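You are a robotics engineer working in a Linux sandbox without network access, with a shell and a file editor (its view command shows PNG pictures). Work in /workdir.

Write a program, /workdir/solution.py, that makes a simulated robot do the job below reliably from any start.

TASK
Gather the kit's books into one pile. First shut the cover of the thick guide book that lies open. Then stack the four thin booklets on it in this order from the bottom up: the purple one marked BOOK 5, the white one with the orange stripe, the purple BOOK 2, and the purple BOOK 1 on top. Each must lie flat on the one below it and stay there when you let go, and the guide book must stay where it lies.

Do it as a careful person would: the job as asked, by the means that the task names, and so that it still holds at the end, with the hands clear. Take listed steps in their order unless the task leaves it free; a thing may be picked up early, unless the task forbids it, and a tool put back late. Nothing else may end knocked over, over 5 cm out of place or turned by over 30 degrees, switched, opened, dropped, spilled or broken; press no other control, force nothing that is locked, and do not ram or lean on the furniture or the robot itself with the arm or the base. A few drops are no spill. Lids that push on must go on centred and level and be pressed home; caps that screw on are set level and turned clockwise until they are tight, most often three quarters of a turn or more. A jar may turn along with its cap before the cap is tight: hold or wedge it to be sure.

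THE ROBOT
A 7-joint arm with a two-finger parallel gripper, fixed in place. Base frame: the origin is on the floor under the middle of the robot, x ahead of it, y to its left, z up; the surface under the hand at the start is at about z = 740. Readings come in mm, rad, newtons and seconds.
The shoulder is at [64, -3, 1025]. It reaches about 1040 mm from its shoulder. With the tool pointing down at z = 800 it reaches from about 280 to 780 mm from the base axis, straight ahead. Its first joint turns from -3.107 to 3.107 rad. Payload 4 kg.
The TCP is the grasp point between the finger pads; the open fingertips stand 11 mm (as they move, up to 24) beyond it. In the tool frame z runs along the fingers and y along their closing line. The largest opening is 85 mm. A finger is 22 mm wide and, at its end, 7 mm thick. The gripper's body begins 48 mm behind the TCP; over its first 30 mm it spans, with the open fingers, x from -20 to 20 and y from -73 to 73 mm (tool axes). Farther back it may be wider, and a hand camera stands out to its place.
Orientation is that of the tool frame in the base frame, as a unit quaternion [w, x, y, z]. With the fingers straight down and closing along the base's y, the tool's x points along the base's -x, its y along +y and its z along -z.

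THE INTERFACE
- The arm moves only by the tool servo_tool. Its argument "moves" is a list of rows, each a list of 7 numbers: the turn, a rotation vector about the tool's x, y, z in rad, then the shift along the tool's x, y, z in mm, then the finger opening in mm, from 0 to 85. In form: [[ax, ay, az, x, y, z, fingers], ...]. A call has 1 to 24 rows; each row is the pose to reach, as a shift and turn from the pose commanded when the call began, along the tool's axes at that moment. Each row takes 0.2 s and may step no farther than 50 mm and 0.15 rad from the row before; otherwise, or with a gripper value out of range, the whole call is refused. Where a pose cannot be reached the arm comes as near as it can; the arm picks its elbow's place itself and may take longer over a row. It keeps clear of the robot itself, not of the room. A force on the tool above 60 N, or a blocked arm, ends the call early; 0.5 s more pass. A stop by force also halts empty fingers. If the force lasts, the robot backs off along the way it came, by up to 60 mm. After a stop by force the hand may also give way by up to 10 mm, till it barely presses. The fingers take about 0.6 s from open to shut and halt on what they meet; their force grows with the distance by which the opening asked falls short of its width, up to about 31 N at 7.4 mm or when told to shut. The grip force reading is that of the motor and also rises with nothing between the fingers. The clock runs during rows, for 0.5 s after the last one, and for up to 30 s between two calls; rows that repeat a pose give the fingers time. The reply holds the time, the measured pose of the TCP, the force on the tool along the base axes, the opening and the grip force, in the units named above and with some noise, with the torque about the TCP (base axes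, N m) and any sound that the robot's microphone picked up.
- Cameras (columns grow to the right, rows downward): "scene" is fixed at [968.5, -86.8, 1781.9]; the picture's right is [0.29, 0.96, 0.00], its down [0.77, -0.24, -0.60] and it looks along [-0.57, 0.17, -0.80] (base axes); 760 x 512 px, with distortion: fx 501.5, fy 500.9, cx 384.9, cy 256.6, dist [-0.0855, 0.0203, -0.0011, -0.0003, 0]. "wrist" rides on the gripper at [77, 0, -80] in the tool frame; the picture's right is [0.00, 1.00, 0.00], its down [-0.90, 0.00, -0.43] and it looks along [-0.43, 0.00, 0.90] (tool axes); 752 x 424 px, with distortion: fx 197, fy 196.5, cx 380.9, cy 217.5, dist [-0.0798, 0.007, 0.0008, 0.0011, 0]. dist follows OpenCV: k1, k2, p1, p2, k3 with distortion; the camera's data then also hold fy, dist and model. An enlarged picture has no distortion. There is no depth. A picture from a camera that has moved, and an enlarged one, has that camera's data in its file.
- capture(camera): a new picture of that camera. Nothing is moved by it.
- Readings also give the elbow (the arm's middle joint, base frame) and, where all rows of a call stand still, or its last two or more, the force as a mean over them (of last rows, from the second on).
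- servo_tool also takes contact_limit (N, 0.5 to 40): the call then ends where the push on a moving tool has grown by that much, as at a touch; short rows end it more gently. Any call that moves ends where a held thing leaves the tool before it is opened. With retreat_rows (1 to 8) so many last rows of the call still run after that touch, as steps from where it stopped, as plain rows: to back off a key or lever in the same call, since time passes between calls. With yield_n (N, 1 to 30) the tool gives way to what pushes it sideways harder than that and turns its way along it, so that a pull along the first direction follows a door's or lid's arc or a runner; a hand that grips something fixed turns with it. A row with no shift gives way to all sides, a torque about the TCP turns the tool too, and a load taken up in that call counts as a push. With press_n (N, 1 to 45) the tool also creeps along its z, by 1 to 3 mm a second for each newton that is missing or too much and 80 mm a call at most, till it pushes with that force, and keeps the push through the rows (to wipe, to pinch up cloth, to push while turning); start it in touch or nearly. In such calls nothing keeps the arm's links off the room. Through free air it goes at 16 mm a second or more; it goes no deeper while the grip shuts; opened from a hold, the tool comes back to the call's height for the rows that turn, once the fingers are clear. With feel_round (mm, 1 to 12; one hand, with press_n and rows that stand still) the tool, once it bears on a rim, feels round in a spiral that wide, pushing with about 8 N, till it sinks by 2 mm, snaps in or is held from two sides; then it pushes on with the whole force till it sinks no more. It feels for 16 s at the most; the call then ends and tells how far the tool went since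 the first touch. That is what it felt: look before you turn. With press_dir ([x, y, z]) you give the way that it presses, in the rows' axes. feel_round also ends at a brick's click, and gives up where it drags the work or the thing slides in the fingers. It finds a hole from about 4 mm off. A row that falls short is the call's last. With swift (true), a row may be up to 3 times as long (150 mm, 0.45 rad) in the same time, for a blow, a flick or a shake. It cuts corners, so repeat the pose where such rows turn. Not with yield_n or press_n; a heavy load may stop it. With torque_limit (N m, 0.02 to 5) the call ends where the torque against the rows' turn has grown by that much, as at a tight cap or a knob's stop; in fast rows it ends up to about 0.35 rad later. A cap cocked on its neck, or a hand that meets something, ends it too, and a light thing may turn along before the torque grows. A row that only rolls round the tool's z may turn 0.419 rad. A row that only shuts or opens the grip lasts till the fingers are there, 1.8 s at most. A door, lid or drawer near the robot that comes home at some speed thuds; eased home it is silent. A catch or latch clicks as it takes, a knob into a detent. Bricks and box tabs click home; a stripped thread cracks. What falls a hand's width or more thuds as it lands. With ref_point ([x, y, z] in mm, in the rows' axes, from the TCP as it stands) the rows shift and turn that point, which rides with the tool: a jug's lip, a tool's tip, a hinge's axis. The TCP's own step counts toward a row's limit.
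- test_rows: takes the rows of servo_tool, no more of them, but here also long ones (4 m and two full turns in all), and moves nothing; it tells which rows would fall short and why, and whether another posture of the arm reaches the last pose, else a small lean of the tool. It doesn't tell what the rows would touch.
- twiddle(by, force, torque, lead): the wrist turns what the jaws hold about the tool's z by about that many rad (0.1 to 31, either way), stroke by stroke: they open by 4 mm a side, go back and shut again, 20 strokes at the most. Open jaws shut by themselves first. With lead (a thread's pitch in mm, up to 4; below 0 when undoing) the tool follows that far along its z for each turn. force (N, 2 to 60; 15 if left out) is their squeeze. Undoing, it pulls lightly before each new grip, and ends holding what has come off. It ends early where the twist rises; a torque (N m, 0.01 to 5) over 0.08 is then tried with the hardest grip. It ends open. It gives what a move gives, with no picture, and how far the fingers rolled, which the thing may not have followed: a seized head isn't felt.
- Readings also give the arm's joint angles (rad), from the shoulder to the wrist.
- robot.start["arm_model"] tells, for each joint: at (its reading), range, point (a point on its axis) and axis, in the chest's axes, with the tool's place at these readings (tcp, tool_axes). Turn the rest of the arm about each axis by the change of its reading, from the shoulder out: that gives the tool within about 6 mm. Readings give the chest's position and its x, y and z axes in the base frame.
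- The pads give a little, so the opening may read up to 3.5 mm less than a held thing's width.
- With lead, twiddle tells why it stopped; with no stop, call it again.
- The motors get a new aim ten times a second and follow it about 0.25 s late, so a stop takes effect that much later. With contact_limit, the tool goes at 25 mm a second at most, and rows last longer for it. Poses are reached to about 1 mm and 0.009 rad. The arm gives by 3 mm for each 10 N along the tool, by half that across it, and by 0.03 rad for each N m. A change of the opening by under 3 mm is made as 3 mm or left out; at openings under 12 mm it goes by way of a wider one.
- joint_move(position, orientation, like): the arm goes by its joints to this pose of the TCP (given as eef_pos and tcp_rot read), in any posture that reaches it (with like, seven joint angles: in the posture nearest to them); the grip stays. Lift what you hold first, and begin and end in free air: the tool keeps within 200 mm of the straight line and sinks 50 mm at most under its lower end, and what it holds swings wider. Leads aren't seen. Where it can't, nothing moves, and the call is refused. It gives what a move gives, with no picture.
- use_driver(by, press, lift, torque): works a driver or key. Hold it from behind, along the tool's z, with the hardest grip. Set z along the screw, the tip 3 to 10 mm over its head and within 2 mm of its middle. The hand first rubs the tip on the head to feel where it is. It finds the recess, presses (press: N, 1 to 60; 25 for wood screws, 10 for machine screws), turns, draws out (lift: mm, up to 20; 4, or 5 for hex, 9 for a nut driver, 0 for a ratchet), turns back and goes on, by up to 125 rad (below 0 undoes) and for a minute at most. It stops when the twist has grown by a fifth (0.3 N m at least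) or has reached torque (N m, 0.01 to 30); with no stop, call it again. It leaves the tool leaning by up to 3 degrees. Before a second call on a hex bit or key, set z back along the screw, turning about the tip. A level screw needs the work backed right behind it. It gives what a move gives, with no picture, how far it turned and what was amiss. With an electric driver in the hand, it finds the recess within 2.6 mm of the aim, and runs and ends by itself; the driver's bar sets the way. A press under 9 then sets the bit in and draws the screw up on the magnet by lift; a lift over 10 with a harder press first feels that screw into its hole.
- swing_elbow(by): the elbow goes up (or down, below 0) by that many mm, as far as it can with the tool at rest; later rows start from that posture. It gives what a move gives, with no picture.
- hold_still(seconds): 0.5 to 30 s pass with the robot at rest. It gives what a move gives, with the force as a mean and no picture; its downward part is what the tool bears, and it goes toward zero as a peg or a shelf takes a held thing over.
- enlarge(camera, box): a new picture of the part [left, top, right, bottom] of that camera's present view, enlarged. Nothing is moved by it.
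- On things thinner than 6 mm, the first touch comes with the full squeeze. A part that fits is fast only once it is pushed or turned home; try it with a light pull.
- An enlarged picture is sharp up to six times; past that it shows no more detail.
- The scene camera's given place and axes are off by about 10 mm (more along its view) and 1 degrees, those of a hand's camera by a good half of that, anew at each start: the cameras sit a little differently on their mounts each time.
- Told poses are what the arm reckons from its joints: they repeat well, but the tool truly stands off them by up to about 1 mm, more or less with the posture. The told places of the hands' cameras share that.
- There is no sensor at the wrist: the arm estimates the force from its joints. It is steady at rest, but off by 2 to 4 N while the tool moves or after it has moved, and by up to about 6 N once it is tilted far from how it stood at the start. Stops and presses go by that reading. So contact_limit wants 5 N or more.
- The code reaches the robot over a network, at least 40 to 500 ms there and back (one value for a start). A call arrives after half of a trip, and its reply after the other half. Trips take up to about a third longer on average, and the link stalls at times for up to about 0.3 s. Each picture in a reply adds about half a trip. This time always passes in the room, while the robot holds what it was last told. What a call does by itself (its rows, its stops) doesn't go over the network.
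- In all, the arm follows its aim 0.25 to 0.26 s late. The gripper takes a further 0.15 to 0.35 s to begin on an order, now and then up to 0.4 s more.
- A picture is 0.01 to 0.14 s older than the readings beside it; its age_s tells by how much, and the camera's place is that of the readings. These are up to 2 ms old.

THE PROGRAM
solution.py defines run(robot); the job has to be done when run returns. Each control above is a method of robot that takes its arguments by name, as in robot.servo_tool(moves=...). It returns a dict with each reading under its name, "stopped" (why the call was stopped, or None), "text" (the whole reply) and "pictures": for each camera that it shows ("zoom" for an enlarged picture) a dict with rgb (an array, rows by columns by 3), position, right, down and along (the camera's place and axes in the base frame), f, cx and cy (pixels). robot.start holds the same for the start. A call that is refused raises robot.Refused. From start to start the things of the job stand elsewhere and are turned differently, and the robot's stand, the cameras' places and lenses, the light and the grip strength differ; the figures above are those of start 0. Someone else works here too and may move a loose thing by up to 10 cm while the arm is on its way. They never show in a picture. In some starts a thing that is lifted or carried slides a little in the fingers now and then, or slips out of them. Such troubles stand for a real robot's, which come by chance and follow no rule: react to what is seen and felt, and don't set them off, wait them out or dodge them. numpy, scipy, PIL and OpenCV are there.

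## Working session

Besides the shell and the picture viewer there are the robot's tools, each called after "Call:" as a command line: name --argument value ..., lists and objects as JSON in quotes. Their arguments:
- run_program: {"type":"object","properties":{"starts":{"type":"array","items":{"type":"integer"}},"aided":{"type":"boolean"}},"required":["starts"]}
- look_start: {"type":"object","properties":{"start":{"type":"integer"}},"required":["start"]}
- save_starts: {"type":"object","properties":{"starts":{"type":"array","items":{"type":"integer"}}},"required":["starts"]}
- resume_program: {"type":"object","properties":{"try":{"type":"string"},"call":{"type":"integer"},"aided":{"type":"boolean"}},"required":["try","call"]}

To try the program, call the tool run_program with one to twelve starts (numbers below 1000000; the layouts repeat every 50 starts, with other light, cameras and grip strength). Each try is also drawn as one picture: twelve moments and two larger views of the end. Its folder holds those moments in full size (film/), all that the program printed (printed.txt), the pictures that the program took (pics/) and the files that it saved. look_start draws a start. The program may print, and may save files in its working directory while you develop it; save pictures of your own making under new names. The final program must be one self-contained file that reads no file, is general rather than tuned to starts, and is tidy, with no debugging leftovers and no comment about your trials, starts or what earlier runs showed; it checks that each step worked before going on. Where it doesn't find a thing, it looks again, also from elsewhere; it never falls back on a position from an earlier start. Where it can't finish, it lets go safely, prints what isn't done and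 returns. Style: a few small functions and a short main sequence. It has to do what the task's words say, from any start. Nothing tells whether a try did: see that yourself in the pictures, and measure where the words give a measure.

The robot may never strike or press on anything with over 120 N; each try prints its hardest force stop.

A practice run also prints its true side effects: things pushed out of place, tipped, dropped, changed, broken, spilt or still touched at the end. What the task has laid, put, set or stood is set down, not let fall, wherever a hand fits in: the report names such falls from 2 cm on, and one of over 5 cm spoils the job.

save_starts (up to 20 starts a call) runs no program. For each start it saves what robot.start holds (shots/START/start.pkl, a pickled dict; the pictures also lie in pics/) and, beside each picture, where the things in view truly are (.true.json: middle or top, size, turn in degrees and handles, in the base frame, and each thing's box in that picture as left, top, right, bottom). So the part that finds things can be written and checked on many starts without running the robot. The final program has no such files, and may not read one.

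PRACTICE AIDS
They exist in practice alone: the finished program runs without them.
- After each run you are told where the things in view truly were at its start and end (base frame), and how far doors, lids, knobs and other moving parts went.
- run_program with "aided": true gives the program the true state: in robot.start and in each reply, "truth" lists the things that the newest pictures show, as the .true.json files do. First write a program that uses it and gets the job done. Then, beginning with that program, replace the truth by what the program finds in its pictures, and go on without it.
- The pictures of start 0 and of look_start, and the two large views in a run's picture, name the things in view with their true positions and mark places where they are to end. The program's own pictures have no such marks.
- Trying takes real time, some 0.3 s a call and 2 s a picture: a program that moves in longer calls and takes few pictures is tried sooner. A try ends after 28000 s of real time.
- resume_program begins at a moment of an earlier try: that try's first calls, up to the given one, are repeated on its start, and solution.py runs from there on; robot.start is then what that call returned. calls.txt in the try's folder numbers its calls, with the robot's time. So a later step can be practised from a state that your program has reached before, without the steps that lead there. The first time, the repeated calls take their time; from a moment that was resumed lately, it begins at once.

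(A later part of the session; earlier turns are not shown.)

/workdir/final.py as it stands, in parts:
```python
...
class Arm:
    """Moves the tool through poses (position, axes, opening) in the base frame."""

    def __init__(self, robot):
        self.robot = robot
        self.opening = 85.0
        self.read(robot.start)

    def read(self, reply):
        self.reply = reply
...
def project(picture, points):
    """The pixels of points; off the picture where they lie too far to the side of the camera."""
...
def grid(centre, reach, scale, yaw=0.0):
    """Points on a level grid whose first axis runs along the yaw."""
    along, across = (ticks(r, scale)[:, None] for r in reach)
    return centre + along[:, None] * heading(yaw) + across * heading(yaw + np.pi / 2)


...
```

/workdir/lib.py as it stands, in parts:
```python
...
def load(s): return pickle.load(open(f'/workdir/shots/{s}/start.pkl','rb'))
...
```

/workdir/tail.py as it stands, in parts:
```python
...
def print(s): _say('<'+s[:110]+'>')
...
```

View /workdir/runs/076_start43/film.png

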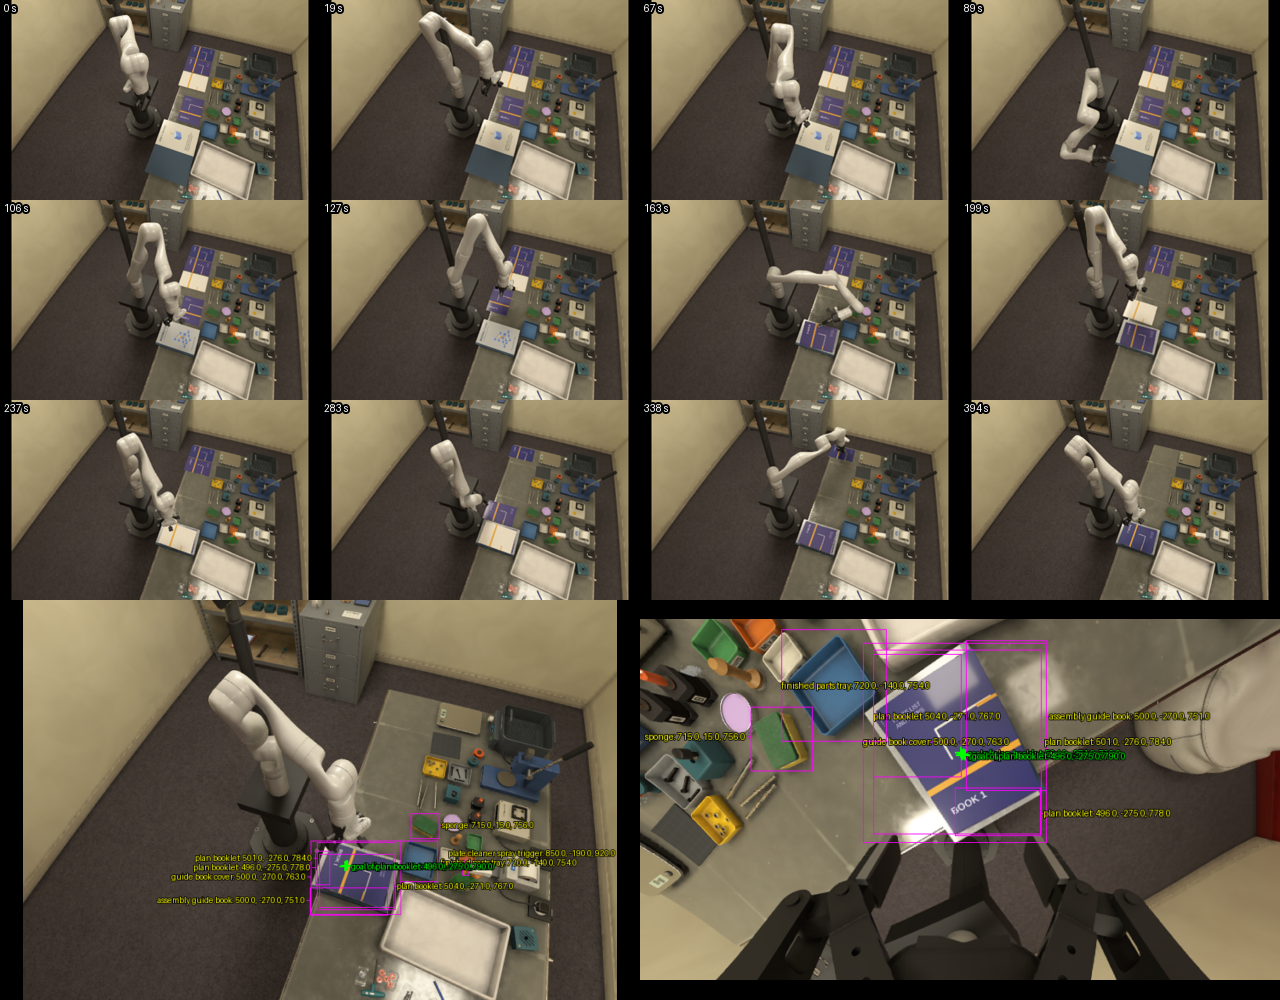

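```bash
cd /workdir && python - <<'E'
import json,glob,re,cv2,numpy as np
import final as F
G={40:(450,-320),41:(450,-320),42:(488,-233),43:(500,-270),44:(409,-320),45:(500,-270),46:(460,-250),47:(450,-270),48:(400,-270),49:(400,-320)}
rows=[]
for s,g in G.items():
    P=[]
    for f in sorted(glob.glob(f'runs/076_start{s}/pics/*_wrist.json')):
        j=json.load(open(f)); p={k:(np.array(v) if isinstance(v,list) else v) for k,v in j.items()}
        hit=p['position']+p['along']*(770-p['position'][2])/p['along'][2]
        over=abs(p['position'][2]-1080)<15 and np.hypot(*(p['position'][:2]-g))<45
        P.append((over,f,p))
    last=[P[i] for i in range(len(P)) if P[i][0] and (i+1==len(P) or not P[i+1][0])][-5:]
    row=[]
    for _,f,p in last:
        im=cv2.imread(f.replace('.json','.png'))
        pts=F.grid(np.array([*g,775.]),(150,150),1.55)[::-1,::-1]
        row.append(cv2.remap(im,F.project(p,pts).astype(np.float32),None,cv2.INTER_CUBIC))
    row=np.hstack(row); cv2.putText(row,str(s),(2,16),0,0.6,(0,255,255),2); rows.append(row); print(s,len(last),row.shape)
cv2.imwrite('order_check_a.png',np.vstack(rows[:5])); cv2.imwrite('order_check_b.png',np.vstack(rows[5:]))
E
cmp final.py solution.py && echo same
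```

```text
40 5 (193, 965, 3)
41 5 (193, 965, 3)
42 5 (193, 965, 3)
43 5 (193, 965, 3)
44 5 (193, 965, 3)
45 5 (193, 965, 3)
46 5 (193, 965, 3)
47 5 (193, 965, 3)
48 5 (193, 965, 3)
49 5 (193, 965, 3)
same
```

View /workdir/order_check_a.png

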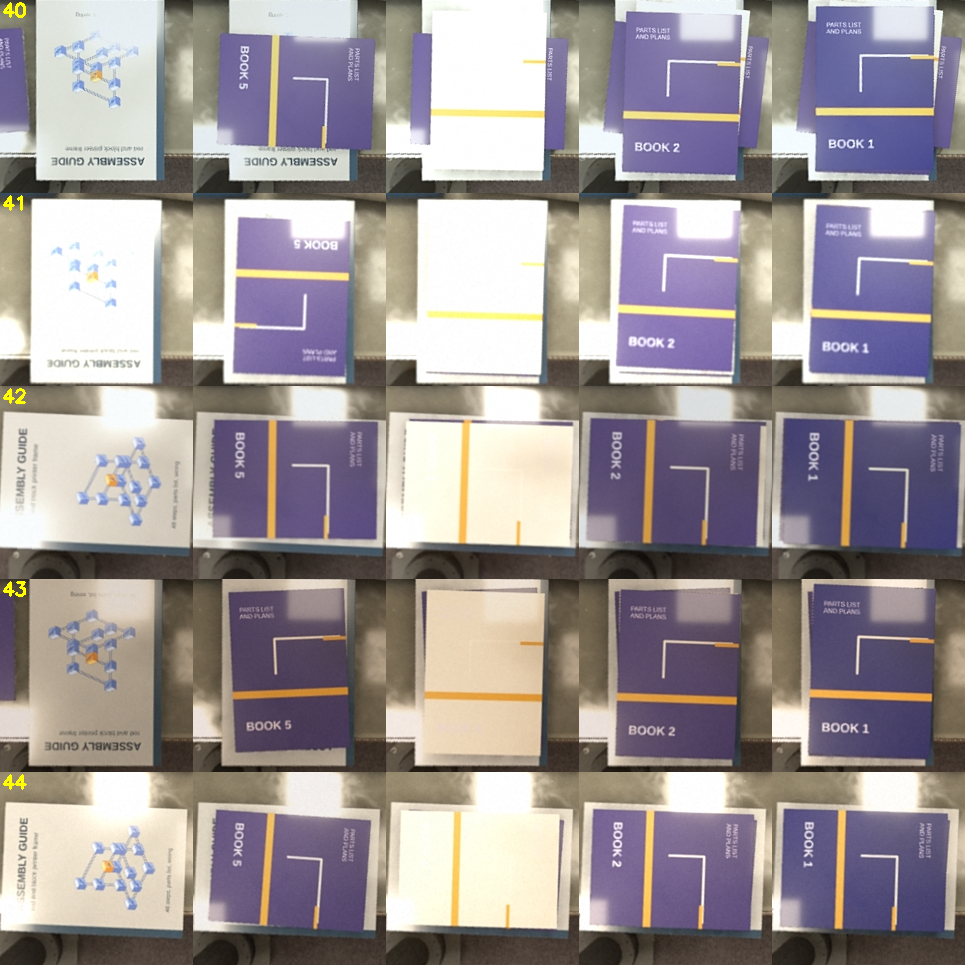

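View /workdir/order_check_b.png

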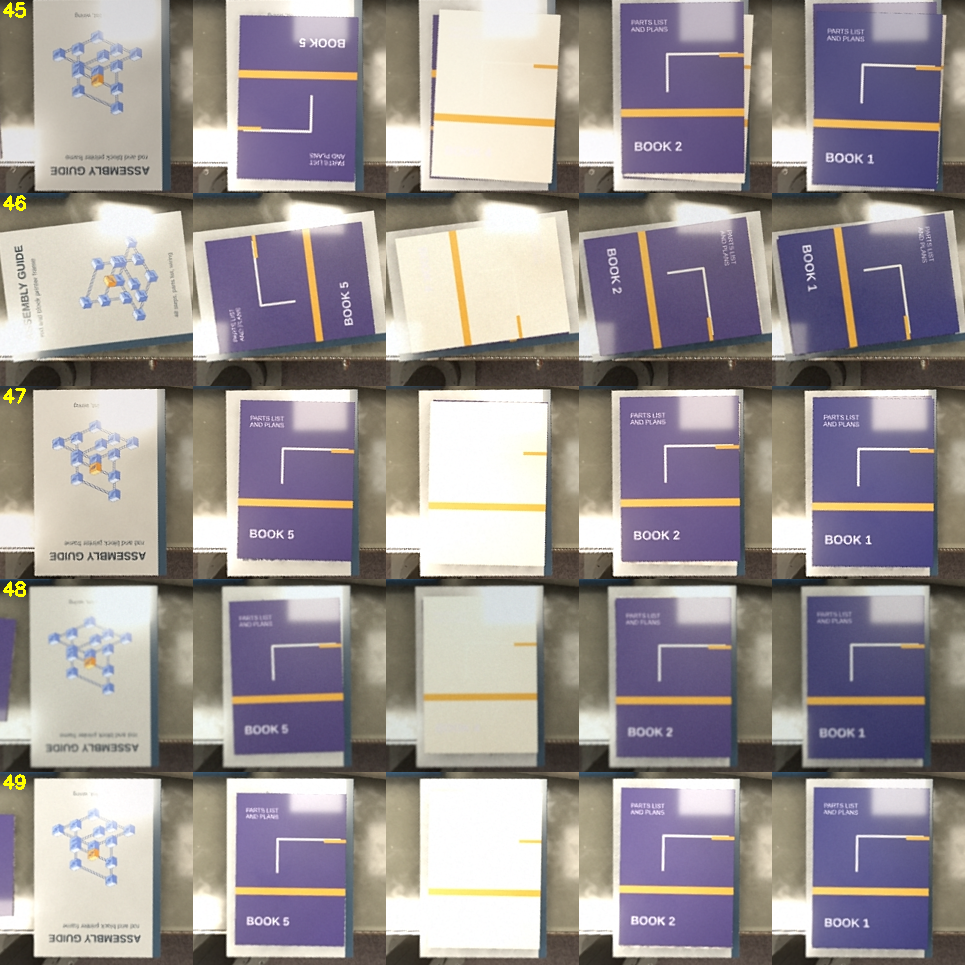

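```bash
cd /workdir && ls runs | cut -c1-3 | uniq -c | awk '$2>=22{printf "%s:%s ",$2,$1}'; echo; for d in runs/024* runs/029* runs/032* runs/033*; do echo "== $d"; head -2 $d/calls.txt | cut -c1-110; tail -c 330 $d/printed.txt; echo; done; cmp final.py solution.py && echo "solution.py is the tried file"; cmp solution.py runs/076_start40/solution.py && echo identical
```

```text
022:6 023:1 024:1 025:3 026:3 027:10 028:12 029:1 030:3 031:10 032:1 033:1 034:10 035:3 036:1 037:1 038:1 039:1 040:1 041:1 042:1 043:12 044:6 045:1 046:1 047:1 048:1 049:1 050:10 051:1 052:1 053:1 054:1 055:1 056:1 057:1 058:1 059:1 060:1 061:3 062:10 063:1 064:1 065:1 066:1 067:10 068:1 069:1 070:1 071:1 072:10 073:1 074:1 075:10 076:10 
== runs/024_start3
1 8.7 s joint_move
2 12.7 s servo_tool
80)); arm.follow([P(-12,10)]); arm.follow([P(-12,0),P(dist,0),P(dist-6,0)],step=6.); arm.rise(80); b=show(('push',np.round(n*dist),lat))
                           ~~~~~~~~~~^^^^^^^^^^^^^
  File "/workdir/manip.py", line 168, in follow
    raise Stopped(reply["stopped"] or "the arm fell short")
manip.Stopped: the arm fell short

== runs/029_start29
1 7.8 s joint_move
2 11.5 s servo_tool
joint 3, 6 at its end (1 is at the shoulder); short by 6.0 mm and 0.07 rad)
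joints allow a turn about the tool's z of: [4.014, -2.094]
chest position: [0.1, -0.1, 1024.9]
chest axes: [[1.0, 0.0, 0.0], [0.0, 1.0, 0.0], [0.0, 0.0, 1.0]]
heard: thud
True [ 444. -505.  984.] [-0.9   0.65  0.04  1.16 -0.03  1.1   0.02] [-0.  0. -0.]

== runs/032_start30
1 9.3 s joint_move
2 13.2 s servo_tool
to -100 got 102 x 360 yaw 1
off 40 from 102 to 620 got 620 x 368 yaw 1
off 0 from 620 to -100 got 108 x 362 yaw 0
off 0 from 108 to 620 got 616 x 366 yaw 4
off 60 from 616 to -100 got 206 x 365 yaw 2
off 60 from 206 to 620 got 610 x 366 yaw 6
off 40 from 610 to -100 got 100 x 362 yaw 4
off 40 from 100 to 620 got 616 x 368 yaw 4

== runs/033_start30
1 9.3 s joint_move
2 13.2 s servo_tool

(0, 26, 4.5) 257>-101(0) 261>85(0) 259>-99(0)
(0, 45, 4.5) -95>-99(0) 260>-97(0) 257>-99(-1)
(0, 26, 7) 260>-97(0) 261>-97(0) 259>-101(-5)
(0, 26, 2.5) 259>-89(-1) 217>-99(1) 260>-100(0)
(-50, 26, 4.5) 257>-99(0) 261>-97(-1) 259>-99(0)
(50, 45, 4.5) 261>-98(-3) 258>-101(0) -93>-99(0)
(0, 12, 4.5) 261>18(0) -95>-99(1) 259>9(-1)

solution.py is the tried file
identical
```

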